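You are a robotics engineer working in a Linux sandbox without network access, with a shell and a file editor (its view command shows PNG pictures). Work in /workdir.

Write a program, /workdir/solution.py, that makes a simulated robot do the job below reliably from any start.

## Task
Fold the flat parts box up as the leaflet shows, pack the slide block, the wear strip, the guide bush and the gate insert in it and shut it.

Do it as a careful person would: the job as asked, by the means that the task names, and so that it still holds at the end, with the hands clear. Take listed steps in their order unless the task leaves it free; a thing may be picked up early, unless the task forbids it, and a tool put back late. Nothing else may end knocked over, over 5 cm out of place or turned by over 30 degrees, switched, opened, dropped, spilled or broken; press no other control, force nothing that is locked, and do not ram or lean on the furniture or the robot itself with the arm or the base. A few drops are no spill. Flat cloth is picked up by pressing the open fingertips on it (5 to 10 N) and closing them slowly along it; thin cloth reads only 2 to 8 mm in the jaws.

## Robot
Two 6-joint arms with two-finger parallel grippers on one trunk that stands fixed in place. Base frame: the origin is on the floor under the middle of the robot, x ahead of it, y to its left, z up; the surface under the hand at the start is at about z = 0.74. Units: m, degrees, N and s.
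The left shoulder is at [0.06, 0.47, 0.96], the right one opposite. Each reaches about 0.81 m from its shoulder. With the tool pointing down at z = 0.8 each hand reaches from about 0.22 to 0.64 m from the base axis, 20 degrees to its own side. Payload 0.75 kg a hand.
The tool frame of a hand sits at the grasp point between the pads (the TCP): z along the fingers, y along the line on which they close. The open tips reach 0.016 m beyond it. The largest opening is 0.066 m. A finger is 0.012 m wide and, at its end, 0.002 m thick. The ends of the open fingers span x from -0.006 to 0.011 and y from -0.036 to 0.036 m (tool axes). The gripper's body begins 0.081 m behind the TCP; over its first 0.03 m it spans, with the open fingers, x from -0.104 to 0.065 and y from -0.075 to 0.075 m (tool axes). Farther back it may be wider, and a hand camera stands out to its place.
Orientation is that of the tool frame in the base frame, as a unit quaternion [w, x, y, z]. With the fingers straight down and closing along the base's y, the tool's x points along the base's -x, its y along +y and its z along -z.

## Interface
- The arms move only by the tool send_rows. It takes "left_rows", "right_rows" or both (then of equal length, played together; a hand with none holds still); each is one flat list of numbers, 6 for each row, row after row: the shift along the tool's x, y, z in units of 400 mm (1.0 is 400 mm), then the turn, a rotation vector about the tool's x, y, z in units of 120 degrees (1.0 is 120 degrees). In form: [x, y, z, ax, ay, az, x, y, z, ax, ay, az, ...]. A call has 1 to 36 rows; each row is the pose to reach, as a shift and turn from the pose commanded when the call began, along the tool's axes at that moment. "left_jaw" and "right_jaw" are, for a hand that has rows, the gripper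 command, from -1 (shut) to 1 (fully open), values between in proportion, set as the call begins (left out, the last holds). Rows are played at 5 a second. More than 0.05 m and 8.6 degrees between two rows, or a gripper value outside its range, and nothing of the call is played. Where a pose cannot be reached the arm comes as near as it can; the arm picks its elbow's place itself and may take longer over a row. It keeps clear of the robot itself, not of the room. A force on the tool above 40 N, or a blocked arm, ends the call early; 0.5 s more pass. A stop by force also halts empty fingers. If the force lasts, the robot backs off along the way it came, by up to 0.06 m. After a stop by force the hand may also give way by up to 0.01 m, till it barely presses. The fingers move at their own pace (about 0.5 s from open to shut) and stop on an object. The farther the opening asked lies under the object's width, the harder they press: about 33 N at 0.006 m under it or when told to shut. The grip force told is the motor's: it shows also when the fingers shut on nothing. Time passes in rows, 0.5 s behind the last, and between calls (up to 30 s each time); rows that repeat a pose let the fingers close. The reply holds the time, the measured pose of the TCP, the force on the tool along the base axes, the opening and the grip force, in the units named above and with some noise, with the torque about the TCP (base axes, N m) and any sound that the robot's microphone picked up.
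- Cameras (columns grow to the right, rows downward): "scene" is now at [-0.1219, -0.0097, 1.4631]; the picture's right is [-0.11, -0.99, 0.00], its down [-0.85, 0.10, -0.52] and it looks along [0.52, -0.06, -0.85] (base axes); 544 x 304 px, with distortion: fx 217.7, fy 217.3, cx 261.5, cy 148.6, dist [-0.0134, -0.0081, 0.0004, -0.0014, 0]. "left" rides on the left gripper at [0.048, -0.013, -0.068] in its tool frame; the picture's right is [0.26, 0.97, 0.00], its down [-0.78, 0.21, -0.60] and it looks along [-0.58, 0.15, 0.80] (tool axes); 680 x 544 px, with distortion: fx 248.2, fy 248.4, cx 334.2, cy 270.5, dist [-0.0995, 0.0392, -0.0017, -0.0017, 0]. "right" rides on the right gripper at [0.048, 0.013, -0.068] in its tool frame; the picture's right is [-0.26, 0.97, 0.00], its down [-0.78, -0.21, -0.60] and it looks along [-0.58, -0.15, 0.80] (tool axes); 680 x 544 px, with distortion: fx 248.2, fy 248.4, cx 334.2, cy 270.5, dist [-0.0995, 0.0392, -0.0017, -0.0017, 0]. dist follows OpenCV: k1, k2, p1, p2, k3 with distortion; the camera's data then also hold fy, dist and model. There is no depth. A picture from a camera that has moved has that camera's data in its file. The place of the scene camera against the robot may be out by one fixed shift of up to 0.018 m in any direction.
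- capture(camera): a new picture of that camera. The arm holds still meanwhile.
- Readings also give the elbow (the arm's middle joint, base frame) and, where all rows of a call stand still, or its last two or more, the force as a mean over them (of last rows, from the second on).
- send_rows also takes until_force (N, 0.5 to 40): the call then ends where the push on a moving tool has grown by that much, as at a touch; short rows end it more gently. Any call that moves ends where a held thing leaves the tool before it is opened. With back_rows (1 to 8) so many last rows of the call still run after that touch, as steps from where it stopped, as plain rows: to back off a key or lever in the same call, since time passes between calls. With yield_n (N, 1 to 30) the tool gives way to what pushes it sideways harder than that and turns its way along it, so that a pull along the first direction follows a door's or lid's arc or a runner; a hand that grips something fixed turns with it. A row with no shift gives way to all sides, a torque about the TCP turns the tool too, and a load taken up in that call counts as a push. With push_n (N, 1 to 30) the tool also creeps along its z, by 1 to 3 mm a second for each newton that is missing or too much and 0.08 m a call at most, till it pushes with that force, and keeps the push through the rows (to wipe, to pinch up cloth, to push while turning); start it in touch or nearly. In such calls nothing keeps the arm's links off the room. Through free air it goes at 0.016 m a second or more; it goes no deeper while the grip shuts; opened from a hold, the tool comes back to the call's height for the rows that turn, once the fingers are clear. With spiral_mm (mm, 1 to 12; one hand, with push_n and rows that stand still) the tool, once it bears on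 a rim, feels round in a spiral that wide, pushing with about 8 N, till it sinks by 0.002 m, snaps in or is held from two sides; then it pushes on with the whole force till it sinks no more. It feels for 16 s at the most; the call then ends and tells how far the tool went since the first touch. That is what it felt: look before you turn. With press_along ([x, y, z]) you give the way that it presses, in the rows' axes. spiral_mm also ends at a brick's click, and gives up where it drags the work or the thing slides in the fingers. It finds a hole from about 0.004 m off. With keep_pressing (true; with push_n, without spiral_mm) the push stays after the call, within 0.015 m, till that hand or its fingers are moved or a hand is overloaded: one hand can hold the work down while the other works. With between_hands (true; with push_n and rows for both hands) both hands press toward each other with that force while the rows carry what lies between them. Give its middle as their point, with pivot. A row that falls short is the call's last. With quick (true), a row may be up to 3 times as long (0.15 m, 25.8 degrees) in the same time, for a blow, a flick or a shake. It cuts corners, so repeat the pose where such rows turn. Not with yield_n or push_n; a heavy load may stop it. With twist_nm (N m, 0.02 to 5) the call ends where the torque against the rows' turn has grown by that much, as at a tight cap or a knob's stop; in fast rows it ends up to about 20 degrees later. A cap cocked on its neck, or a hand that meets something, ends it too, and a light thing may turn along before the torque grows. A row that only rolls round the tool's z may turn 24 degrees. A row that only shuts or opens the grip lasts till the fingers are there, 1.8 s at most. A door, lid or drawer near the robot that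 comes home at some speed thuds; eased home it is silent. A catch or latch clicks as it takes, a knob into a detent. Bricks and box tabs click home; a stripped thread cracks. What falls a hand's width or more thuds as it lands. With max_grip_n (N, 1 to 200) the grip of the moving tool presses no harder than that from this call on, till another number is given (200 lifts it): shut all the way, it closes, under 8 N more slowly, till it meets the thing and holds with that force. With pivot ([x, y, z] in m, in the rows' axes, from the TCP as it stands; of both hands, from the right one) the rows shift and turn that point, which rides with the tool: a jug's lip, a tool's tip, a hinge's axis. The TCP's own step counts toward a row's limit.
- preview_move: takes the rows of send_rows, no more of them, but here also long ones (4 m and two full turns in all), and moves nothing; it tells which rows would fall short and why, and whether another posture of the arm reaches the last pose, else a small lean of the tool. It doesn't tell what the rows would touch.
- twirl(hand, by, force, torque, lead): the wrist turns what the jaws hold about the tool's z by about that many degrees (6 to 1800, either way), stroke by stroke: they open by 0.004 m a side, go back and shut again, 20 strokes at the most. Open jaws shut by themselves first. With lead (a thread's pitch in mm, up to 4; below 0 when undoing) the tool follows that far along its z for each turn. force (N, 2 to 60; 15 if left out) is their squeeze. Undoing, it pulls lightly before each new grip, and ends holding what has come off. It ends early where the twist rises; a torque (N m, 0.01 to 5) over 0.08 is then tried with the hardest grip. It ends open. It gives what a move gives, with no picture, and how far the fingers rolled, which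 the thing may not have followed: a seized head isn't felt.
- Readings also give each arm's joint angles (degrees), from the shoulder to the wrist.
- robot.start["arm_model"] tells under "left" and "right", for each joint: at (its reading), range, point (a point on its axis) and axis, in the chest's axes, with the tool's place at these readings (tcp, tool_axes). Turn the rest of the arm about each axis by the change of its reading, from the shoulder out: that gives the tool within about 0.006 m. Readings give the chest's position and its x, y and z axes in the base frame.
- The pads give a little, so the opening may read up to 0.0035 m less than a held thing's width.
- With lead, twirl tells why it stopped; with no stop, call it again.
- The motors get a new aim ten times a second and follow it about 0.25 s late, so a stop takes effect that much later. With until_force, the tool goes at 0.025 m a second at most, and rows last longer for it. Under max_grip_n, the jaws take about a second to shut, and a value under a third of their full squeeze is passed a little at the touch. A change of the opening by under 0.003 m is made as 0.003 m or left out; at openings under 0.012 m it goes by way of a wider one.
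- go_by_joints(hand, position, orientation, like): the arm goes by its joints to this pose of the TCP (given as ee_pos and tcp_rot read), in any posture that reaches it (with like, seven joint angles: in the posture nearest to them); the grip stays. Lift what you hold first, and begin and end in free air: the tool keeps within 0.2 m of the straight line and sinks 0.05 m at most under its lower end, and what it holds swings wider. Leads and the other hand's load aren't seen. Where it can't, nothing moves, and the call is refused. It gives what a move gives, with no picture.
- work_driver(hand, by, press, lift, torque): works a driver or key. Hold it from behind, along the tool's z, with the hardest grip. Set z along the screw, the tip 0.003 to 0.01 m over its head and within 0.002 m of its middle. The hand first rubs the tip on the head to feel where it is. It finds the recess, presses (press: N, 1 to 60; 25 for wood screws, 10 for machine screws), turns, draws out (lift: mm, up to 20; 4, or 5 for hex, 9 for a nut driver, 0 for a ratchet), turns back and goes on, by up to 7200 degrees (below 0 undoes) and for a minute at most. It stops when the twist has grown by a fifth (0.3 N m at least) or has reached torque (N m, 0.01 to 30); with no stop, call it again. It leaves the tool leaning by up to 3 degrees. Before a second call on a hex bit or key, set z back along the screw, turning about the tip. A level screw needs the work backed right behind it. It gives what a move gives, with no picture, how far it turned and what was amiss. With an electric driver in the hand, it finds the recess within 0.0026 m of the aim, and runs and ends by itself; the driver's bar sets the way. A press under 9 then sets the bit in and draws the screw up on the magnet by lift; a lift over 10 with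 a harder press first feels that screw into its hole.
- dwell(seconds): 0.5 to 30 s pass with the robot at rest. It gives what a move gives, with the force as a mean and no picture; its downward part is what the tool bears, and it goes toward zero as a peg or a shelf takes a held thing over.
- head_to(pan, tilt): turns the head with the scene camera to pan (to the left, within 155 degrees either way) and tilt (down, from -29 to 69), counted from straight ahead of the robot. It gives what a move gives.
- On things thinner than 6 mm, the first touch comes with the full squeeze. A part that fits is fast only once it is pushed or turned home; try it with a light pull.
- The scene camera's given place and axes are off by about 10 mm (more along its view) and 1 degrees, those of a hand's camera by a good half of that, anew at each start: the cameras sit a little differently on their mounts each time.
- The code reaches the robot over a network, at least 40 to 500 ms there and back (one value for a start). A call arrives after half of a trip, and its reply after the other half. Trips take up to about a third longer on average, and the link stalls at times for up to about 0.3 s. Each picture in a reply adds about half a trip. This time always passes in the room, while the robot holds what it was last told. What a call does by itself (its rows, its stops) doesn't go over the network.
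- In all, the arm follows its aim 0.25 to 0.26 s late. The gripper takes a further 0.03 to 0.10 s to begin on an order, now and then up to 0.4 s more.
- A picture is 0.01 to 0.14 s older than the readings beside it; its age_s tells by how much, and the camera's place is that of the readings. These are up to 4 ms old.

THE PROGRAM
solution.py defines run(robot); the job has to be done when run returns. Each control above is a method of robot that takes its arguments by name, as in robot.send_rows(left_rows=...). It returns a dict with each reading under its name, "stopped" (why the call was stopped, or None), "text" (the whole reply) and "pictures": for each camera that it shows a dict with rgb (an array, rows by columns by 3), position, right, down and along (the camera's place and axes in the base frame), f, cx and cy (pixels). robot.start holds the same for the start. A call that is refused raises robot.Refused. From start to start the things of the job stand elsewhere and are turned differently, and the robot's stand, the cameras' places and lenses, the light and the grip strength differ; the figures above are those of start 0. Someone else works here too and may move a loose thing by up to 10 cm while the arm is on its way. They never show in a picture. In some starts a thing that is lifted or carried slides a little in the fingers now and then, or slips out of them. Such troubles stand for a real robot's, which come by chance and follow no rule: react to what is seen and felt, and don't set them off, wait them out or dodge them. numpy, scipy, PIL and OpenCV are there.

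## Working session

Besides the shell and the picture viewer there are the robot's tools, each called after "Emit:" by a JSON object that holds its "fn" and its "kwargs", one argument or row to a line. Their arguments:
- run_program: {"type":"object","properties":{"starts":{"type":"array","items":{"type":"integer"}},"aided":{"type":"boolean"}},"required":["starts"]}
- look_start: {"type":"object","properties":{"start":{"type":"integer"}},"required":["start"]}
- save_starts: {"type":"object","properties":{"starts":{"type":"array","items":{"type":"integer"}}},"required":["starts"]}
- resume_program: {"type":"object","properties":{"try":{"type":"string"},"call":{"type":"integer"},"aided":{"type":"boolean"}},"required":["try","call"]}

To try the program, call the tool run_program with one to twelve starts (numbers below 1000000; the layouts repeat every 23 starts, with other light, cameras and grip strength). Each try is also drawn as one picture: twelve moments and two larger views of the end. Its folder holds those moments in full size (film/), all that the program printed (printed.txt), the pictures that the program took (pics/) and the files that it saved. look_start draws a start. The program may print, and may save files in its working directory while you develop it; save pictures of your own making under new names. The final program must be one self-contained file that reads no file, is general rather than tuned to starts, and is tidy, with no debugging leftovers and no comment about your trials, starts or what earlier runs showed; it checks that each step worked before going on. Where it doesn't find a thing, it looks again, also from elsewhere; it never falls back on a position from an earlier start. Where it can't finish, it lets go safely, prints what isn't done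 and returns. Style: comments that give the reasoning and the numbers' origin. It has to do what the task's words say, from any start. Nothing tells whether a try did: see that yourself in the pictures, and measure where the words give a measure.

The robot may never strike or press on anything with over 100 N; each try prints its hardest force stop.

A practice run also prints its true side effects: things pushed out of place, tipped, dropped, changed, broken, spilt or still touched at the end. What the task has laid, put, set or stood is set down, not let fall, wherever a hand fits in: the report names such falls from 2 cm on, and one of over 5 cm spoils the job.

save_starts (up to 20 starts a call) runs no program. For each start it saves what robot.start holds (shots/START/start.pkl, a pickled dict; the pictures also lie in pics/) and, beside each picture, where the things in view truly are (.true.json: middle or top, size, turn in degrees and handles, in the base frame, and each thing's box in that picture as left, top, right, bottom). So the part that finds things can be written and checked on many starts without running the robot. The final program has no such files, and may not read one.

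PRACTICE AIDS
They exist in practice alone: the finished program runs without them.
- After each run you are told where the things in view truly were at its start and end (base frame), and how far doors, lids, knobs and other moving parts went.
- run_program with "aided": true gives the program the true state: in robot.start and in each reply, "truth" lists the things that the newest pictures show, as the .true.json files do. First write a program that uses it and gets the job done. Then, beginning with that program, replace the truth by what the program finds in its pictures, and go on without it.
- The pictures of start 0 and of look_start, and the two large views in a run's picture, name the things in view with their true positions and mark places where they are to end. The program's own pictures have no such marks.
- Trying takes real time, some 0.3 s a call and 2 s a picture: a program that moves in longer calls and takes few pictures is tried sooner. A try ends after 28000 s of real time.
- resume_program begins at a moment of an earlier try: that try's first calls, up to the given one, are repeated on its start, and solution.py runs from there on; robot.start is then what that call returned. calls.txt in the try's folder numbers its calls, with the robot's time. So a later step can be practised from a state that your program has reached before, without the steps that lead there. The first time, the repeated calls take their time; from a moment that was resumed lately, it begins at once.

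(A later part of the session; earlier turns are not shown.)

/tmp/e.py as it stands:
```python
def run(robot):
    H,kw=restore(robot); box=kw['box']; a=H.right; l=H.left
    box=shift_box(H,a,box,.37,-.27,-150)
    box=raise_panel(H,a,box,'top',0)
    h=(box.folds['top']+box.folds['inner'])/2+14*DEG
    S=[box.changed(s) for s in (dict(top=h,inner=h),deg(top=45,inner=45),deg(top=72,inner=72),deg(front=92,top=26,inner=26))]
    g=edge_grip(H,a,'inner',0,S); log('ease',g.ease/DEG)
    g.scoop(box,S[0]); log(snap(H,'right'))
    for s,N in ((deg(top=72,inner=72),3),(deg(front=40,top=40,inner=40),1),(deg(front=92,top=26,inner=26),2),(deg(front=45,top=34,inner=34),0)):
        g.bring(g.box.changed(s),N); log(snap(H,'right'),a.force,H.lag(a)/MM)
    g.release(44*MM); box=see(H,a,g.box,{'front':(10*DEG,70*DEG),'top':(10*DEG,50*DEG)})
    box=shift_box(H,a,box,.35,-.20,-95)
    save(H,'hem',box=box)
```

View /tmp/m.png

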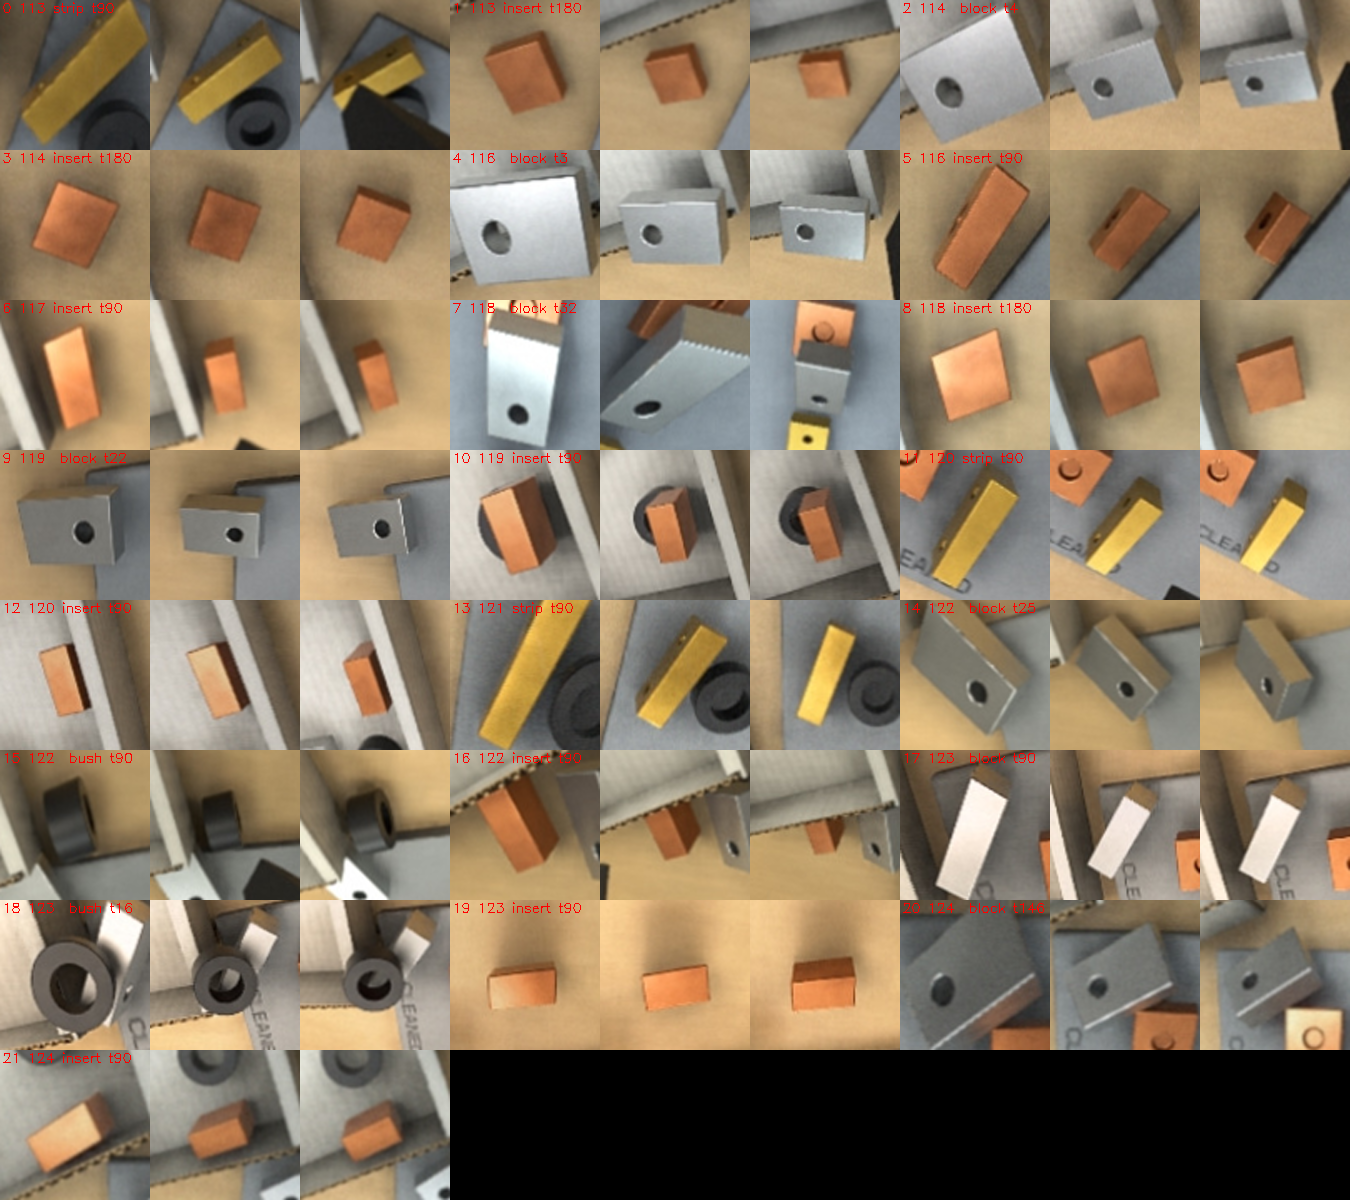

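```bash
cd /workdir && ls && wc -l src/*.py && cat dev/e.py && cat dev/x.sh && cat dev/final.py
```

```text
dev
pics
runs
shots
solution.py
src
start0
   100 src/a_head.py
   150 src/b_box.py
   109 src/c_view.py
   321 src/d_arm.py
   172 src/e_see.py
    85 src/f_survey.py
    77 src/g_follow.py
    72 src/h_bench.py
   267 src/i_fold.py
   129 src/j_roll.py
   294 src/k_pack.py
    89 src/m_shut.py
   523 src/n_job.py
  2388 total
LAST=None; PEEK[0]=False
SAB={}
def sabotage(t):
    k=SAB[t.name]=SAB.get(t.name,0)+1
    if k>2: return
    rng=np.random.default_rng(int(t.hands.reply['time']*1000)); n=len(t.path); i=int(rng.uniform(0,1)*n*0.93)
    if i: t.hands.play(t.arm,t.path[:i])
    t.hands.play(t.arm,t.path[i:i+3],jaw=t.width+3*MM)
    R=t.hands.robot; R.dwell(seconds=1.0); R.capture(camera='scene'); p=R.all.get(t.name)
    log('  DROP',t.name,'row',i,'of',n,'from',inbox(JOB[0].box,t.path[i][:3,3]),'to',p and inbox(JOB[0].box,np.array(p['centre'])+JOB[0].off),p and 'tilt %s'%p['tilt'],p and p['centre'])
    raise Mishap('sabotage')
_pack=Job.pack
def _pack2(self,name):
    try: _pack(self,name)
    except GiveUp as why: log('PACK FAILED',name,why,self.hands.robot.all.get(name)); self.let_go(); self.park(self.hands.left)
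Job.pack=_pack2
#!/bin/bash
# x.sh [checkpoints...] : sources + debug helpers + dev/e.py
cd /workdir; for f in src/[a-y]_*.py dev/dbg.py dev/e.py; do cat $f; echo; echo; done > solution.py
for c in "$@"; do echo "CK['$c']='$(base64 -w0 $c)'" >> solution.py; python3 -c "import pickle,zlib;print('$c','resume call',pickle.loads(zlib.decompress(open('$c','rb').read()))['n'])"; done
python3 -m py_compile solution.py && rm -rf __pycache__; python3 -m pyflakes solution.py 2>/dev/null | grep -i undefined
#!/usr/bin/env python3
# final.py : build the tidy solution.py from src/
import glob,re,subprocess
parts=[]
for f in sorted(glob.glob('/workdir/src/[a-y]_*.py')):
    parts.append(''.join(l for l in open(f) if not l.rstrip().endswith('#DBG')).strip('\n'))
s=re.sub(r'\n{4,}','\n\n\n','\n\n\n'.join(parts))+'\n'
open('/workdir/solution.py','w').write(s)
compile(s,'solution.py','exec')
print(len(s.split('\n')),'lines; longest',max(map(len,s.split('\n'))))
for w in ('log(','peek','DBG','truth','open('):
    for l in s.split('\n'):
        if re.search(r'(?<![\w.])'+re.escape(w),l): print('LEFT:',l)
print(subprocess.run('python3 -m pyflakes /workdir/solution.py',shell=True,capture_output=True,text=True))
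```

```bash
cd /workdir && cat src/k_pack.py
```

```text
# ---------------------------------------------------------------- finding and packing the parts
# name: size, holes in the top face (place along it, diameter) and place in the box; all in mm, as
# measured on rectified pictures. The long parts go in the back row, as the hand leans in over the
# front wall; all stay 14 mm clear of where wings and flap come down.
PARTS = {
    "slide block": ((50, 32, 18), [(10, 10.5)], (-35, 26)),
    "wear strip": ((54, 28, 16), [(-15, 7.5), (15, 7.5)], (35, 26)),
    "guide bush": ((36, 36, 18), [(0, 19)], (-35, -26)),
    "gate insert": ((34, 34, 17), [(0, 12.5)], (35, -26)),
}
BOARD = 12 * MM   # the kit board's thickness
LEVELS = (TABLE + BOARD, TABLE + CARD / 2)   # a part lies on the board, or else on the table or the box's floor
BINS = 18   # directions in which edges are told apart


def top_edges(name):
    """Points (mm) on the rim of a part's top face and on its holes, each with the direction across the edge."""
    (length, width, _), holes, _ = PARTS[name]

    def circle(x, diameter, count):
        return [(x + diameter / 2 * np.cos(a), diameter / 2 * np.sin(a), a) for a in np.arange(count) * 2 * np.pi / count]

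    shares = np.linspace(-0.42, 0.42, 8)
    rim = [point for s in (0.5, -0.5) for k in shares for point in ((s * length, k * width, 0), (k * length, s * width, np.pi / 2))]
    rim = circle(0, length, 32) if name == "guide bush" else rim
    return np.array(rim + [point for hole in holes for point in circle(*hole, 16 // len(holes))])


def edge_strengths(rgb, spread=3):
    """For each direction, how clearly a picture shows an edge across it (0 to 1), within `spread` pixels."""
    dx, dy = np.gradient(cv2.GaussianBlur(np.log(rgb + 10), (0, 0), 0.8), axis=(0, 1))
    maps = []
    for a in np.arange(BINS) * np.pi / BINS:
        across, along = np.abs(dx * np.cos(a) + dy * np.sin(a)), np.abs(dy * np.cos(a) - dx * np.sin(a))
        strength = (across - 1.5 * along).max(2).clip(0).astype(np.float32)
        strength = cv2.GaussianBlur(cv2.dilate(strength, np.ones((spread, spread), np.uint8)), (0, 0), 0.8)
        maps.append(strength / (strength + 0.04))
    return np.array(maps)


def not_robot(view):
    """The bush is as black as the robot, but only the robot reaches the picture's lower edge."""
    labels = cv2.connectedComponents(view.hidden.astype(np.uint8))[1]
    return ((labels == 0) | ~np.isin(labels, labels[-1])).astype(np.uint8)


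def edge_maps(views, centre, half, height):
    """The views' edge strengths on a level plane, a cell a mm."""
    offsets = np.arange(-half, half + 1) * MM
    gx, gy = np.meshgrid(centre[0] + offsets, centre[1] + offsets, indexing="ij")
    total, count = np.zeros((BINS, *gx.shape), np.float32), np.zeros(gx.shape, np.float32)
    for view in views:
        pixels = view.project(np.stack([gx, gy, 0 * gx + height], -1)).astype(np.float32)
        valid = cv2.erode(cv2.remap(not_robot(view), pixels, None, cv2.INTER_NEAREST), np.ones((5, 5), np.uint8))
        total += valid * edge_strengths(cv2.remap(view.rgb.astype(np.float32), pixels, None, cv2.INTER_LINEAR))
        count += valid
    return total / np.maximum(count, 0.6 * len(views))


def level_fits(views, name, T, box):
    """Whether the ground round a part goes with its height. 40 % of the board's blue is pale, but at most 12 % of the wood's."""
    size = np.array(PARTS[name][0]) * MM
    on_board = T[2, 3] - size[2] / 2 > TABLE + BOARD / 2
    if (np.abs(carry(inverse(box.frame), T[:3, 3]))[:2] < np.array([91, 71]) * MM).all():
        return not on_board
    corners = carry(T, size * [(x, y, z) for x in (-0.5, 0.5) for y in (-0.5, 0.5) for z in (-0.5, 0.5)])
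    ring = carry(T, np.insert(top_edges(name)[:32, :2] * MM * (1 + 12 * MM / size[:2]), 2, -size[2] / 2, 1))
    grey = [True, False]
    for view in views:
        hull, pixels = cv2.convexHull(view.project(corners).astype(np.float32)), view.project(ring)
        pixels = pixels[view.shows(pixels) & [cv2.pointPolygonTest(hull, p, True) < -1 for p in pixels.tolist()]]
        grey += list(view.sample(view.pale, pixels) > 0.22 * (view.sample(view.rgb[..., 2].astype(float), pixels) + 5))
    return np.mean(grey) > 0.3 if on_board else np.mean(grey) < 0.7


def search_parts(views, centre, reach, box):
    """The parts that lie flat within reach of a point, as name: pose of the middle.

    They are shiny and may mirror any colour, so they are known by the edges of their top faces."""
    rim, half = 34, int(reach / MM)
    found = []
    for floor in LEVELS:
        maps = edge_maps(views, centre, half + rim, floor + 17 * MM)
        for name, (size, _, _) in PARTS.items():
            x, y, across = top_edges(name).T
            for yaw in np.radians(np.arange(0, {"slide block": 360, "wear strip": 180, "gate insert": 90}.get(name, 1), 4)):
                rows = np.round(rim + x * np.cos(yaw) - y * np.sin(yaw)).astype(int)
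                columns = np.round(rim + x * np.sin(yaw) + y * np.cos(yaw)).astype(int)
                bins = np.round((across + yaw) * BINS / np.pi).astype(int) % BINS
                score = sum(maps[b, r:r + 2 * half + 1, c:c + 2 * half + 1] for b, r, c in zip(bins, rows, columns)) / len(x)
                cell = np.unravel_index(score.argmax(), score.shape)
                middle = np.r_[centre[:2] + (np.array(cell) - half) * MM, floor + size[2] * MM / 2]
                found.append((float(score[cell]), name, pose(turn(Z * yaw), middle)))
    parts = {}
    for score, name, T in sorted(found, key=lambda each: -each[0]):
        # A part in full view scores 0.73 or more; another part, print or a corner of the box 0.6 at most.
        if (score > 0.66 and name not in parts and all(apart(T, other)[0] > 25 * MM for other in parts.values())
                and level_fits(views, name, T, box)):
            parts[name] = T
            scores[name] = score  #DBG
    return parts


scores = {}  #DBG
def wire_frame(name):
    """Points on all of a part's edges, their directions, and the normals of the two faces that meet in each."""
    size, rows = np.array(PARTS[name][0]) * MM, []
    for k, (x, y, across) in enumerate(top_edges(name)):
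        out = heading(across) * np.sign(heading(across) @ (x, y, 0))
        rows += [(np.array([x, y, 0]) * MM + up * size[2] / 2, np.cross(out, Z), up, out if k < 32 else up) for up in (Z, -Z)]
    if name != "guide bush":
        rows += [(size * (x, y, z) / 2, Z, x * X, y * Y) for x in (1, -1) for y in (1, -1) for z in (-0.55, 0, 0.55)]
    return np.array(rows).transpose(1, 0, 2)


def search_tipped(views, name, centre, others):
    """The pose of a part that may stand on its side or lean on something, within 0.1 m of a point; or None.

    Poses are drawn at random; the best ones are varied by less and less, against ever sharper edges."""
    frame, random, count = wire_frame(name), np.random.default_rng(0), 100000

    def poses(states):
        R = Rotation.from_euler("ZYZ", states[:, 2:5]).as_matrix()
        return R, np.column_stack([states[:, :2], states[:, 5] - (R[:, 2] @ frame[0].T).min(1)])

    def scores(states, maps, stride):
        R, middle = poses(states)
        points, along, *normals = (each[::stride] @ R.transpose(0, 2, 1) for each in frame)
        points, total = points + middle[:, None], 0
        for view, edges in zip(views, maps):
            pixels = view.project(points)
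            du, dv = np.moveaxis(view.project(points + along * MM) - pixels, 2, 0)
            weight = np.hypot(du, dv) * (np.sum(normals * (view.camera[:3, 3] - points), 3) > 0).any(0) + 1e-9
            u, v = np.moveaxis(np.clip(pixels + 0.5, 0, np.subtract(view.hidden.shape[::-1], 1)).astype(int), 2, 0)
            total += np.average(edges[np.round(np.arctan2(-dv, du) * BINS / np.pi).astype(int) % BINS, v, u], 1, weight)
        return total / len(views) * np.all([np.hypot(*(middle - T[:3, 3]).T[:2]) > 22 * MM for T in others], 0)

    # A state is x, y, the heading of the tilt, the tilt, the turn about the face's normal, and the ground's height.
    states = np.column_stack([centre[:2] + random.uniform(-0.1, 0.1, (count, 2)), random.uniform(0, 2 * np.pi, count),
                              random.uniform(0, 120 * DEG, count).clip(0, 90 * DEG), random.integers(0, 4, count) * 90 * DEG,
                              random.choice(LEVELS, count)])
    step = np.array([5 * MM, 5 * MM, 14 * DEG, 14 * DEG, 5 * DEG, 2 * MM])
    for spread, kept, share in ((9, 800, 1), (7, 400, 0.7), (5, 200, 0.5), (3, 100, 0.3), (3, 50, 0.15), (2, 20, 0.1), (2, 1, 0)):
        maps = [np.where(not_robot(view), edge_strengths(view.rgb.astype(np.float32), spread), 0.3) for view in views]
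        score = np.concatenate([scores(some, maps, 3 if spread > 7 else 1) for some in np.array_split(states, len(states) // 2000 + 1)])
        best = states[np.argsort(-score)[:kept]]
        states = np.vstack([best] + [best + random.normal(size=best.shape) * step * share for _ in range(25)])
        states[:, 5] = states[:, 5].clip(TABLE - 2 * MM, TABLE + BOARD + 3 * MM)
    R, middle = poses(best)
    log('  tipped %.2f' % score.max(), middle[0] / MM, R[0][:, 2] * 100)  #DBG
    return pose(R[0], middle[0]) if score.max() > 0.62 else None


def obstacles_to(name, parts, box):
    """Points on the box's rims and on the top faces of the other parts."""
    return np.vstack([box.rims(CREASES)] + [carry(T, np.insert(top_edges(other)[:32, :2] * share, 2, PARTS[other][0][2] / 2, 1) * MM)
                                            for other, T in parts.items() if other != name for share in (1, 0.5)])


def in_place(name, T, box):
    """Whether a part lies on the box's floor, near enough to its place to leave the others theirs."""
    x, y, z = carry(inverse(box.frame), T[:3, 3]) / MM
    return np.hypot(*np.subtract((x, y), PARTS[name][2])) < 13 and z < PARTS[name][0][2] / 2 + 8


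class Transfer:
    """One way to take a part and set it in the box; the hand leans, as the box is at the end of its reach."""

    def __init__(self, hands, arm, name, part, box, obstacles, toward, side, lean, way):
        self.hands, self.arm, self.name = hands, arm, name
        size, _, place = PARTS[name]
        self.width = (size[0] if name == "guide bush" else np.abs(np.cross(toward, Z)) @ size) * MM
        R = leaning(lean, toward, side * np.cross(toward, Z))
        seat = placed(R @ Z * (size[2] * MM / 2 - 4 * MM) / np.cos(lean), R)
        self.target = box.frame @ pose(turn(Z * (-np.pi / 2 - np.arctan2(toward[1], toward[0]))), np.r_[place, size[2] / 2] * MM + Z * CARD)
        self.pick, self.place = part @ seat, self.target @ seat
        # The jaws open less widely where a neighbour is near.
        spare = np.clip(2 * clearance(self.pick, self.width, obstacles) - 8 * MM, 10 * MM, 20 * MM)
        self.opening = min(self.width + spare, OPEN)
        # A part that touches down early has slid out along the fingers, and so toward the row behind it.
        self.places = [self.place, pose(None, -box.frame[:3, 1] * 7 * MM) @ self.place][:1 + (place[1] < 0)]
        self.hover = raised(self.pick, 80 * MM)
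        swing = rotvec_of(self.target[:3, :3] @ part[:3, :3].T)[2]
        swing -= 2 * np.pi * np.sign(swing) * way
        n = int(max(apart(part, self.target)[0] / (20 * MM), abs(swing) / (7 * DEG))) + 1
        self.path = []
        for share in np.linspace(0, 1, n + 1):
            middle = part[:3, 3] + share * (self.target[:3, 3] - part[:3, 3])
            # It may slide or swing down in the jaws, so it goes 30 mm above the other parts and the box's walls.
            outside = (np.abs(carry(inverse(box.frame), middle))[:2] / MM - (93, 73)).max()
            middle[2] = TABLE + (np.interp(outside, (55, 110), (83, 60)) + size[2] / 2) * MM
            self.path.append(pose(turn(Z * swing * share) @ part[:3, :3], middle) @ seat)
        self.ease = self.arm.path_ease([self.hover, self.pick] + self.path + [self.place])
        self.room = min(clearance(self.place, self.width + 8 * MM, obstacles), 2 * clearance(self.pick, self.opening, obstacles),
                        FAR_LIMIT + 20 * MM - max(carry(T, BODY)[:, 0].max() for T in self.path))

    def holds(self):
        return abs(self.arm.width - self.width) < 5 * MM

    def check(self):
        if not self.holds():
            raise Mishap(f"the {self.name} is not in the jaws")

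    def run(self):
        hands, arm = self.hands, self.arm
        hands.move(arm, raised(self.pick, 24 * MM), step=20 * MM, jaw=self.opening, max_grip_n=FULL_GRIP)
        hands.settle(arm)
        hands.move(arm, self.pick)
        if arm.lag()[2] < -7 * MM:
            raise Mishap(f"a finger has come down on something beside the {self.name}")
        hands.settle(arm)
        hands.set_jaws(arm, 0)
        log('   width %.1f' % (arm.width / MM), arm.lag() / MM)  #DBG
        self.check()
        try:
            hands.move(arm, self.path[0])
            self.check()
            sabotage(self)  #DBG
            hands.play(arm, self.path)
            hands.settle(arm)
        except Mishap:
            # A part that is still held is not let fall: it goes back to where it lay.
            hands.set_jaws(arm, 0)
            if self.holds():
                hands.move(arm, *self.path[np.argmin([apart(T, arm.tool)[0] for T in self.path])::-1], self.pick)
            raise
        log('   carried %.1f' % (arm.width / MM), arm.lag() / MM)  #DBG
        self.check()
        for place in self.places:
            hands.move(arm, raised(place, 18 * MM), step=8 * MM)
            hands.settle(arm)
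            hands.move(arm, raised(place, -2 * MM), step=3 * MM)
            log('   down %.1f' % (arm.width / MM), arm.lag() / MM, arm.force)  #DBG
            if arm.lag()[2] > -7 * MM:
                break
        hands.set_jaws(arm, self.width + 8 * MM)
        hands.move(arm, raised(place, 0.1), step=15 * MM)


def shove(hands, name, parts, box):
    """Press a fingertip on a part and draw it 35 mm into the clear; if it stands or leans, that lays it flat."""
    arm, part, obstacles = hands.left, parts[name], obstacles_to(name, parts, box)
    size, upward = np.array(PARTS[name][0]) * MM, part[2, :3]
    face = np.abs(upward).argmax()
    top = part[:3, 3] + part[:3, face] * np.sign(upward[face]) * size[face] / 2
    # As a leaning part slides off its prop, its face sinks under the finger.
    sink = (face == 2) * (top[2] - part[2, 3] + np.abs(upward) @ size / 2 - size[2])

    def promise(way):
        downhill = way @ part[:3, 2] * np.sign(upward[2])
        room = np.hypot(*(obstacles - top - way * 35 * MM).T[:2]).min()
        return min(room / MM, 60) + 60 * (downhill if face == 2 else abs(downhill)) + 5 * way @ unit(box.frame[:3, 3] - top)

    def merit(T):
        path = [raised(T, HOVER), T, stroke @ T]
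        return min(arm.path_ease(path) / DEG, 10, min(clearance(each, 0, obstacles) for each in path) / MM + 4) - 10 * T[2, 2]

    headings = [heading(angle) for angle in np.radians(np.arange(0, 360, 20))]
    stroke = pose(None, max(headings, key=promise) * 35 * MM - Z * sink)
    T = max((placed(top, leaning(lean * DEG, a, b)) for lean in (0, 18, 36) for a in headings[::2 if lean else 18] for b in headings[::2]), key=merit)
    log('  shove', top / MM, stroke[:3, 3] / MM, 'merit %.1f' % merit(T))  #DBG
    hands.go(arm, raised(T, HOVER))
    hands.move(arm, raised(T, 10 * MM), step=20 * MM, jaw=0)
    hands.settle(arm)
    for depth in (5, 10, 15):
        hands.move(arm, raised(T, -depth * MM), step=3 * MM)
        log('   press', arm.lag() / MM)  #DBG
        if arm.lag()[2] < -3.5 * MM:
            break
    hands.move(arm, stroke @ arm.aim, step=4 * MM)
    hands.move(arm, raised(arm.aim, HOVER), step=15 * MM)


def floor_pin(arm, box, x):
    """The shut fingers on the floor, leaning in over the front wall, clear of the other hand; with their ease."""
    poses = [box.frame @ placed(np.array([x, -10 * MM, CARD]), leaning(28 * DEG, -Y, side * X)) for side in (1, -1)]
    return max(((min(arm.ease(T), arm.ease(raised(T, HOVER))), T) for T in poses), key=lambda pair: pair[0])


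def packing_ease(arm, box):
    """Ease of the left hand over the box's far corners."""
    return min(max(arm.ease(box.frame @ placed(np.array([x, 26, 7]) * MM, leaning(lean * DEG, -Y, side * X)))
                   for lean in (16, 25, 34) for side in (1, -1)) for x in (-35, 35))


def best_transfer(hands, arms, name, parts, box):
    obstacles = obstacles_to(name, parts, box)
    directions = np.radians(np.arange(0, 360, 30 if name == "guide bush" else 90))
    leans = np.radians((6, 12, 18, 24) if PARTS[name][2][1] < 0 else (16, 22, 28, 34))
    choice = [Transfer(hands, arm, name, parts[name], box, obstacles, heading(d), side, lean, way)
              for arm in arms for d in directions for side in (1, -1) for lean in leans for way in (0, 1)]
    # A grip across the length leaves only 6 mm beside each finger, so it is second choice.
    return max((t for t in choice if t.ease > 0), default=None,
               key=lambda t: min(t.ease / DEG, 10, t.room / MM + 3) - 7 * (t.width > 40 * MM) - 0.1 * len(t.path))
```

```bash
cd /workdir && cat src/n_job.py
```

```text
# ---------------------------------------------------------------- the job
# Where the box best stands for each step (x, y, yaw). Flat panels are prised up with their crease
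# pointing at the right shoulder, as the wrist can lean both ways only about that line; the roll
# and the packing need the box within the left arm's reach too.
FOR_SIDES, FOR_FRONT, FOR_ROLL = (0.335, -0.30, -66), (0.37, -0.27, -150), (0.365, -0.17, -83)
FOR_WINGS, FOR_FLAP, FOR_PACKING = (0.31, -0.335, -65), (0.33, -0.19, -156), (0.33, -0.10, -155)
EARS = {"right front ear": FOR_SIDES, "left front ear": FOR_FRONT, "right back ear": FOR_FRONT, "left back ear": FOR_FRONT}
GOOD_FIT = 0.7   # share of the borders found: the right pose finds 0.8 or more, a wrong one under half
AS_IT_WAS = ({},)


class Job:
    def __init__(self, robot):
        self.hands = Hands(robot)
        self.box = self.bench = None
        self.views = []   # pictures of the box since it was last touched
        self.parts = {}   # where each part was last seen
        self.scene_error = np.eye(4)
        self.stumbled = False   # whether the last attempt ended in a mishap

    # ---- seeing
    def scene(self):
        view = View(self.hands.robot.capture(camera="scene")["pictures"]["scene"])
        view.camera = view.camera @ self.scene_error
        height, width = view.hidden.shape
        deck = np.vstack([view.project([(NEAR_LIMIT, y, TABLE) for y in np.linspace(0.6, -0.8, 15)]), (width, height), (0, height)])
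        view.hidden |= cv2.fillPoly(np.zeros((height, width), np.uint8), [deck.astype(np.int32)], 1) > 0
        keep(self.hands, view, 'scene')  #DBG
        return view

    def park(self, *arms):
        for arm in arms:
            if apart(arm.aim, PARK[arm.name])[0] > 20 * MM:
                self.hands.go(arm, PARK[arm.name])

    def survey(self):
        """Find the blank, calibrate on it, and map the free table. It must lie still through all of it."""
        hands = self.hands
        for pan, tilt in ((-15, 54), (-15, 54), (-35, 50), (5, 50)):
            try:
                self.park(*hands.arms)
                hands.take(hands.robot.head_to(pan=pan, tilt=tilt))
                before = search_box(self.scene(), Box(0, 0, 0))
                if before.fit < SPOTTED:
                    continue
                self.box = calibrate(hands, before)
                scene = self.scene()
                after = search_box(scene, before)
                if after.fit < SPOTTED or moved(before, after):
                    continue
                given = scene.camera
                scene.camera = self.box.frame @ inverse(after.frame) @ given
                align_camera(scene, self.box, 10 * MM, 3 * MM)
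                self.scene_error = inverse(given) @ scene.camera
                calibrated(self)  #DBG
                self.look_over()
                self.bench = Bench([scene, self.scene()], self.box)
                return
            except Mishap as why:
                print("looking again:", why)
                self.let_go()
        raise GiveUp("the flat box was not found")

    def fits(self, slack, outcomes=AS_IT_WAS, least=GOOD_FIT, doubt=3 * DEG):
        """Fit each outcome to the newest pictures and keep the best, if it agrees with them."""
        box = max((follow(self.views[-3:], self.box, outcome, slack) for outcome in outcomes), key=lambda box: box.support)
        box = judged(self, box, outcomes, least)  #DBG
        good = box.fit > least and box.doubt < doubt
        self.box = box if good else self.box
        return good

    def take_overviews(self, outcomes, count):
        arm, box = self.hands.right, self.box
        target = (box.rims(["floor", "lid"]).mean(0) + box.rims(list(outcomes[0]) or ["floor"]).mean(0)) / 2
        for _ in range(count):
            self.hands.go(arm, overview(arm, target, box.frame[:3, 1], 0.31, self.views[-2:]))
            self.views.append(self.hands.look(arm))

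    def search_table(self, outcomes):
        self.park(*self.hands.arms)
        scene = self.scene()
        shapes = [self.box.changed({name: np.mean(angles) * DEG for name, angles in outcome.items()}) for outcome in outcomes]
        found = max((search_box(scene, shape, self.bench) for shape in shapes), key=lambda box: box.fit)
        if found.fit > SPOTTED:
            self.box = Box(found.x, found.y, found.yaw, self.box.folds)

    def look_over(self, outcomes=AS_IT_WAS, count=2, least=GOOD_FIT):
        """Find the box after it was touched. If it is not as expected, look from elsewhere, then allow
        for knocks to any standing panel, then search the table."""
        self.take_overviews(outcomes, count)
        if self.fits(24 * MM, outcomes, least):
            return
        self.views = self.views[-count:]
        self.take_overviews(outcomes, 1)
        if self.fits(40 * MM, outcomes, least):
            return
        locked = family("front") + upright_sides(self.box) if self.angle("front") > 84 else []
        loose = {name: (int(self.angle(name)) - 30, int(self.angle(name)) + 30) for name in CREASES
                 if self.angle(name) > 10 and name not in locked}
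        for lost in (False, True):
            if lost:
                self.search_table(outcomes)
            self.views = []
            self.take_overviews(outcomes, 3)
            if (self.fits(40 * MM, outcomes, least - 0.06, np.inf)
                    or self.fits(40 * MM, [{**loose, **outcome} for outcome in outcomes], least - 0.06, np.inf)):
                return
        raise GiveUp("the box cannot be made out")

    def approach(self, T):
        """Bring the right hand over its work, and make sure from there that the box is still where it was."""
        arm, planned = self.hands.right, self.box
        self.hands.go(arm, T)
        self.views.append(self.hands.look(arm))
        if not self.fits(8 * MM):
            self.views = []
            self.look_over()
            self.hands.go(arm, T)
        if moved(planned, self.box):
            raise Mishap("the box has been moved")

    # ---- trying, and trying again
    def let_go(self):
        """Open a little, draw the fingers straight out and rise; the left hand goes home."""
        hands = self.hands
        for arm in hands.arms:
            for _ in range(3):
                try:
                    arm.restart()
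                    if carry(arm.tool, TIP)[2] < TABLE + 0.16:
                        hands.move(arm, raised(arm.aim, 3 * MM), jaw=min(arm.width + 14 * MM, OPEN), max_grip_n=FULL_GRIP)
                        hands.move(arm, backed(arm.aim, 40 * MM), raised(backed(arm.aim, 40 * MM), 60 * MM))
                    if arm is hands.left:
                        self.park(arm)
                    break
                except Mishap as why:
                    print("letting go:", why)

    def attempt(self, action, outcomes=AS_IT_WAS, count=1, least=GOOD_FIT):
        """Do something to the box, then see what has come of it."""
        hands, self.stumbled = self.hands, False
        for step in (action, lambda: None, lambda: None):
            try:
                step()
                self.views = [hands.look(hands.right)]
                return self.look_over(outcomes, count, least)
            except Mishap as why:
                print("mishap:", why)
                log('  MISHAP', why)  #DBG
                self.stumbled = True
                self.let_go()
        raise GiveUp("the right hand cannot move freely")

    def carry_out(self, step):
        """A mishap outside a step's own attempts, as on the way to a look, begins the step anew."""
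        for _ in range(2):
            try:
                return step()
            except Mishap as why:
                print("beginning the step again:", why)
                log('  AGAIN', why)  #DBG
                self.let_go()
        step()

    def stand(self, wanted, ease, drift=(0, 0, 0)):
        """Slide the box to where the next step has room and ease, unless it has them already."""
        def slide():
            means = (Tow if upright_sides(self.box) else Drag)(self.hands, self.hands.right, self.bench.route(self.box, place))
            self.approach(means.hover)
            means.run(self.bench.route(self.box, place))
            self.box = place.changed(self.box.folds)

        for _ in range(4):
            place = self.bench.stand(self.box, wanted, ease, drift, not self.stumbled)
            if not moved(self.box, place):
                return
            log(' slide to', bstr(place)[:24])  #DBG
            self.attempt(slide)

    # ---- folding
    def angle(self, name):
        return self.box.folds[name] / DEG

    def prise_up(self, name, along, wanted, ease=lambda box: np.inf):
        """Bring a flat panel to rest at 20 degrees or more, so that a finger fits under its edge."""
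        def fork(box):
            return Fork(self.hands, self.hands.right, box, name, along)

        def pump():
            self.approach(fork(self.box).hover)
            working = fork(self.box)
            try:
                working.pump()
            finally:
                self.box = self.box.changed(shift=working.slid())
                working.leave()

        drift = -PANELS[name][1] * 35 * MM
        for enough in (20,) * 4 + (17,) * 7:
            if self.angle(name) >= enough:
                return
            self.stand(wanted, lambda box: min(fork(box).ease, ease(box.changed(shift=box.frame[:3, :3] @ drift))), drift)
            log(' pump', name)  #DBG
            self.attempt(pump, [{name: (-4, 50)}])
        if self.angle(name) < 17:
            raise GiveUp(f"the {name} does not come up")

    def crease(self, name, along, wanted, enough, deepest=136, stages=None):
        """Fold a panel until it rests at `enough` degrees."""
        def grip(box, depth=22 * MM):
            states = [box.changed({name: angle * DEG}) for angle in np.linspace(50, deepest, 4)]
            return edge_grip(self.hands, self.hands.right, name, along, states, depth)

        def bend():
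            steep = self.angle(name) > 50
            held = grip(self.box, 13 * MM if steep and stages else 22 * MM)
            self.approach(raised(held.tool(self.box.changed({name: 90 * DEG})), 80 * MM) if steep else held.hover)
            if steep:
                held.take(self.box, 40 * MM)
                held.check()
            else:
                held.scoop(self.box, self.box.changed({name: max(self.angle(name) + 10, min(self.angle(name) + 27, 55)) * DEG}))
            self.box = held.box
            held.bend(90, 2)
            held.bend(deepest)
            if steep and stages:
                return held.flatten(stages)
            held.bend(0.6 * (deepest - 15) + 6, 1)
            if not stages:
                return held.release(44 * MM)
            held.take_higher(9 * MM)
            held.bend(deepest)
            held.flatten(stages)

        for _ in range(6):
            self.prise_up(name, along, wanted, lambda box: grip(box).ease)
            self.stand(wanted, lambda box: grip(box).ease)
            log(' bend', name)  #DBG
            self.attempt(bend, [{name: (0, 110), **{ear: (-16, 0) for ear in family(name)[1:]}}])
            if self.angle(name) >= enough:
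                return
        raise GiveUp(f"the {name} does not stay up")

    def ear(self, name):
        side = PANELS[name][0]

        def grip(box):
            return ear_grip(self.hands, self.hands.right, box, name)

        def turn_in():
            held = grip(self.box)
            self.approach(held.hover)
            rest, upright = self.box.folds[side], self.box.changed({side: 86 * DEG})
            # The open jaws meet the leaning ear half way; their squeeze then sets the side upright.
            T = held.tool(upright)
            T[:2, 3] += (carry(held.tool(self.box), TIP) - carry(T, TIP))[:2] / 2
            held.take(upright, 44 * MM, T)
            held.check()
            # The box would spin with the ear, unless the side's far end is levered onto the table.
            outward = PANELS[name][1]
            corner = carry(upright.frame, (91.4 * PANELS[side][1] + 68 * outward) * MM)
            held.slant = about(corner, upright.frame[:3, :3] @ np.cross(outward, Z) * 5 * DEG)
            # From 163 degrees it springs back to just under a right angle. The arm catches up between the stages.
            for degrees in (45, 110, 163, 90):
                held.bend(degrees, 0)
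                log('    ', peek(self.hands, held.arm), held.arm.lag() / MM)  #DBG
            held.slant = np.eye(4)
            held.release(30 * MM)
            self.box = held.box.changed({side: rest})

        for _ in range(6):
            if self.angle(name) >= 78:
                return
            self.stand(EARS[name], lambda box: grip(box).ease)
            log(' ear', name)  #DBG
            self.attempt(turn_in, [{name: (-30, 110)}])
        if self.angle(name) < 78:
            raise GiveUp(f"the {name} does not stay in")

    def roll(self):
        hands = self.hands

        def found_again(box, outcome):
            """The wall's spring shoves the box by some millimetres, and each counts for a degree of the wall."""
            self.box, self.views = box, [hands.look(hands.right)]
            return self.fits(16 * MM, [outcome], doubt=np.inf)

        def roll_over():
            self.approach(Roll(hands, self.box).hover)
            hold = holding_grip(hands, self.box)
            hands.go(hands.left, hold.hover)
            hold.take(self.box, 26 * MM)
            hold.check()
            hold.bring(self.box.bent(left_side=80), 10)
            seen = found_again(hold.box, {})
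            if seen and self.angle("front") < 33:
                # Lifting the wall from so low, the finger creeps up onto its top; so it takes the wall a second time.
                roll = Roll(hands, self.box)
                roll.raise_wall(hold)
                roll.let_sink()
                seen = found_again(self.box.bent(front=39, left_side=92), {"front": (24, 60)})
            if not seen:
                raise Mishap("the box is not where the hands left it")
            Roll(hands, self.box).raise_wall(hold)
            found_again(self.box.bent(front=83, left_side=92, left_front_ear=88, right_front_ear=88), {"front": (74, 92)})
            roll = Roll(hands, self.box)
            roll.hook()
            # Leaning inward, the side would rub on the inner wall's end.
            hold.bring(hold.box.bent(left_side=87), 10)
            hands.play(hands.left, [Push(hold.tool(hold.box), -Z * force) for force in (5, 0)])
            hold.release(26 * MM)
            roll.lock()
            self.park(hands.left)
            roll.leave()

        outcomes = [{"front": (10, 70), "top": top} for top in (5, 20, 35)]
        outcomes.append({"front": 90, "top": 80, "inner": 99, "left side": 89, "right side": 89, "left front ear": 90, "right front ear": 90})
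        for _ in range(8):
            self.prise_up("front", 0, FOR_FRONT)
            self.stand(FOR_ROLL, lambda box: Roll(hands, box).ease())
            log(' roll')  #DBG
            self.attempt(roll_over, outcomes, count=2)
            # Only its tabs can hold the wall upright: left to itself it springs back to 50 degrees.
            if self.angle("front") > 84:
                return
        raise GiveUp("the front wall's tabs are not in their slots")

    def raise_back(self):
        """By a wing, bring back wall and lid upright; under the lid's weight they sink back to about 32 degrees."""
        hands, left = self.hands, self.hands.left

        def holds(box):
            """The grip on a wing and, as the empty box would slide rather than bend, a pin on the floor's other half."""
            states = [box] + [box.bent(back=back, lid=0) for back in (45, 89)]
            choice = [(Grip(hands, hands.right, side + " wing", np.array([107 * s, 174, 0]) * MM + Z * CARD / 2, -s * X - Y, states),
                       *floor_pin(left, box, -52 * MM * s)) for side, s in SIDES.items()]
            return max(((min(grip.ease, ease), grip, pin) for grip, ease, pin in choice), key=lambda each: each[0])

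        def lift():
            self.approach(holds(self.box)[1].hover)
            _, held, pin = holds(self.box)
            hands.go(left, raised(pin, HOVER))
            hands.move(left, raised(pin, 6 * MM), step=20 * MM, jaw=0)
            hands.play(left, [Push(raised(pin, -0.1 * MM * force), -Z * force) for force in (0, 5, 10, 10)])
            held.take(self.box, 30 * MM)
            held.check()
            for back in (45, 89, 46):
                held.bring(held.box.bent(back=back, lid=0))
                log('    ', peek(hands, hands.right), hands.right.lag() / MM, 'gap %.0f' % (hand_gap(hands) / MM))  #DBG
            held.release(30 * MM)
            self.box = held.box
            hands.move(left, raised(pin, 10 * MM), raised(backed(pin, 60 * MM), 60 * MM), step=20 * MM)
            self.park(left)

        for further in (0, 15 * MM, 30 * MM) * 2:
            self.stand(np.add(FOR_PACKING, (further, 0, 0)), lambda box: min(holds(box)[0], max(packing_ease(left, box), 5 * DEG)))
            log(' lift')  #DBG
            self.attempt(lift, [{"back": (0, 60), "lid": (-10, 20)}])
            if self.angle("back") > 26:
                return
        raise GiveUp("the back wall does not come up")

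    # ---- packing and shutting
    def find_part(self, name):
        """Look where the part was last, then along the table; tell whether it lies flat.

        A second picture from elsewhere tells its height; one that is tipped takes a third."""
        hands, left = self.hands, self.hands.left

        def one_more(views, target, distance):
            hands.go(left, overview(left, target, Y, distance, views))
            return views + [hands.look(left)]

        targets = [self.parts.pop(name)[:3, 3]] if name in self.parts else []
        targets += [np.array([x, y, TABLE]) for y in (0.15, -0.05, 0.33) for x in (0.42, 0.31, 0.53)] + [self.box.frame[:3, 3]]
        for target in targets:
            views = []
            while len(views) < 2:
                views = one_more(views, target, 0.28)
                seen = search_parts(views, target, 0.2, self.box)
                parted(self, seen)  #DBG
                self.parts.update(seen)
                if name not in seen:
                    break
                target = seen[name][:3, 3]
            else:
                return True
        for target in targets[:3]:
            views = []
            while len(views) < 3:
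                views = one_more(views, target, 0.22)
            log('  tipped?', [v.n for v in views], target / MM, hands.robot.all.get(name))  #DBG
            tipped = search_tipped(views, name, target, [T for other, T in self.parts.items() if other != name])
            if tipped is not None:
                self.parts[name] = tipped
                return False
        raise GiveUp(f"the {name} was not found")

    def still_there(self, name, arm):
        """Whether a picture from where a hand is shows the part as last known."""
        known = self.parts[name]
        seen = search_parts([self.hands.look(arm)], known[:3, 3], 0.1, self.box)
        parted(self, seen)  #DBG
        self.parts.update(seen)
        return name in seen and apart(seen[name], known)[0] < 10 * MM

    def reach_for(self, name):
        """Bring the better placed hand over the part. The grip is planned from that hand's own last picture."""
        hands, arms, sure = self.hands, self.hands.arms, False
        transfer = best_transfer(hands, arms, name, self.parts, self.box)
        if transfer is None or transfer.ease < 2 * DEG or transfer.room < 0:
            self.park(hands.left)
            self.stand(FOR_PACKING, lambda box: packing_ease(hands.left, box))
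            self.park(hands.right)
        for _ in range(4):
            transfer = best_transfer(hands, arms, name, self.parts, self.box)
            if transfer is None:
                raise Mishap(f"the {name} and its place are not both within reach")
            arm = transfer.arm
            if arm is hands.right:
                self.park(hands.left)
            if not sure or apart(arm.aim, transfer.hover)[1] > 20 * DEG:
                hands.go(arm, transfer.hover)
            if sure:
                log('  ', arm.name, 'ease %.0f room %.0f w %.0f lean %.0f' % (transfer.ease / DEG, transfer.room / MM, transfer.width / MM, np.degrees(np.arccos(-transfer.pick[2, 2]))))  #DBG
                return transfer
            arms, sure = [arm], self.still_there(name, arm)
        raise Mishap(f"the {name} is not where it was seen")

    def pack(self, name):
        """A part that has slipped into the box is taken up again, so that in the end it has been set down."""
        hands, left = self.hands, self.hands.left
        set_down, tried_at = False, []
        for _ in range(14):
            seen, transfer = False, None
            try:
                self.park(hands.right)
                flat = self.find_part(name)
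                part = self.parts[name]
                if flat and set_down and in_place(name, part, self.box):
                    return
                set_down = False
                # Where two tries have failed, something that was not reckoned with is in the way.
                if flat and sum(apart(part, T)[0] < 12 * MM for T in tried_at) < 2:
                    tried_at.append(part)
                    transfer = self.reach_for(name)
                    transfer.run()
                    set_down, self.parts[name] = True, transfer.target
                    seen = self.still_there(name, transfer.arm)
                else:
                    tried_at = []
                    shove(hands, name, self.parts, self.box)
            except Mishap as why:
                print("mishap:", why)
                log('  MISHAP', why)  #DBG
                if transfer is not None:
                    self.parts[name] = pose(None, np.r_[transfer.arm.tool[:2, 3], TABLE + BOARD])
                self.let_go()
            self.park(left)
            self.views = []
            self.look_over()
            if seen and in_place(name, self.parts[name], self.box):
                return
        raise GiveUp(f"the {name} is not in the box")

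    def shut(self):
        hands = self.hands

        def close():
            self.approach(Lid(hands, hands.right, self.box).hover)
            Lid(hands, hands.right, self.box).close()
            self.box = self.box.bent(**outcomes[0])

        # Shut, ajar with the flap behind the wall, or sprung open. An open box also shows most
        # of a shut one's borders, so the fit has to be better than usual.
        outcomes = [dict(back=88, lid=93, flap=86), dict(back=87, lid=86, flap=86), dict(back=86, lid=79, flap=90),
                    dict(back=(14, 70), lid=(-10, 60), flap=58)]
        self.park(hands.left)
        for _ in range(7):
            if Lid(hands, hands.right, self.box).ease < 4 * DEG:
                self.stand(FOR_PACKING, lambda box: Lid(hands, hands.right, box).ease)
            log(' shut')  #DBG
            self.attempt(close, outcomes, count=3, least=0.82)
            if self.angle("back") + self.angle("lid") > 176:
                return
        raise GiveUp("the lid does not stay shut")

    def steps(self):
        return ([("find the box", self.survey)]
                + [(f"raise the {side} side", lambda side=side: self.crease(side + " side", 0, FOR_SIDES, 78, stages=PRESS_DOWN)) for side in SIDES]
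                + [(f"turn the {ear} in", lambda ear=ear: self.ear(ear)) for ear in EARS]
                + [("crease the inner wall", lambda: self.crease("inner", 0, FOR_FRONT, 62, 140)),
                   ("roll the front wall and lock its tabs", self.roll)]
                + [(f"fold the {side} wing", lambda side=side: self.crease(side + " wing", 0.2, FOR_WINGS, 85, stages=PRESS_FLAT)) for side in SIDES]
                + [("fold the flap", lambda: self.crease("flap", 0, FOR_FLAP, 50, 113)), ("raise the back wall", self.raise_back)]
                + [(f"pack the {name}", lambda name=name: self.pack(name)) for name in PARTS]
                + [("shut the lid", self.shut)])


def moved(a, b):
    return np.hypot(a.x - b.x, a.y - b.y) > 10 * MM or abs(wrap(a.yaw - b.yaw)) > 4 * DEG


def run(robot):
    job = Job(robot)
    job, first = begin(job, robot)  #DBG
    to_do = job.steps()
    to_do = to_do[first:LAST]  #DBG
    try:
        while to_do:
            checkpoint(job, to_do[0][0])  #DBG
            job.carry_out(to_do[0][1])
            to_do.pop(0)
        print("The box is folded, packed and shut.")
    except Exception as why:   # whatever the cause, the hands must let go and stand clear
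        print(f"Stopped: {why}. Not done: " + "; ".join(what for what, _ in to_do) + ".")
        log('GAVE UP', to_do[0][0], why, traceback.format_exc())  #DBG
        job.let_go()
    try:
        job.park(*job.hands.arms)
    except Mishap as why:
        print("The hands could not go home:", why)
    finish(job, to_do)  #DBG
```

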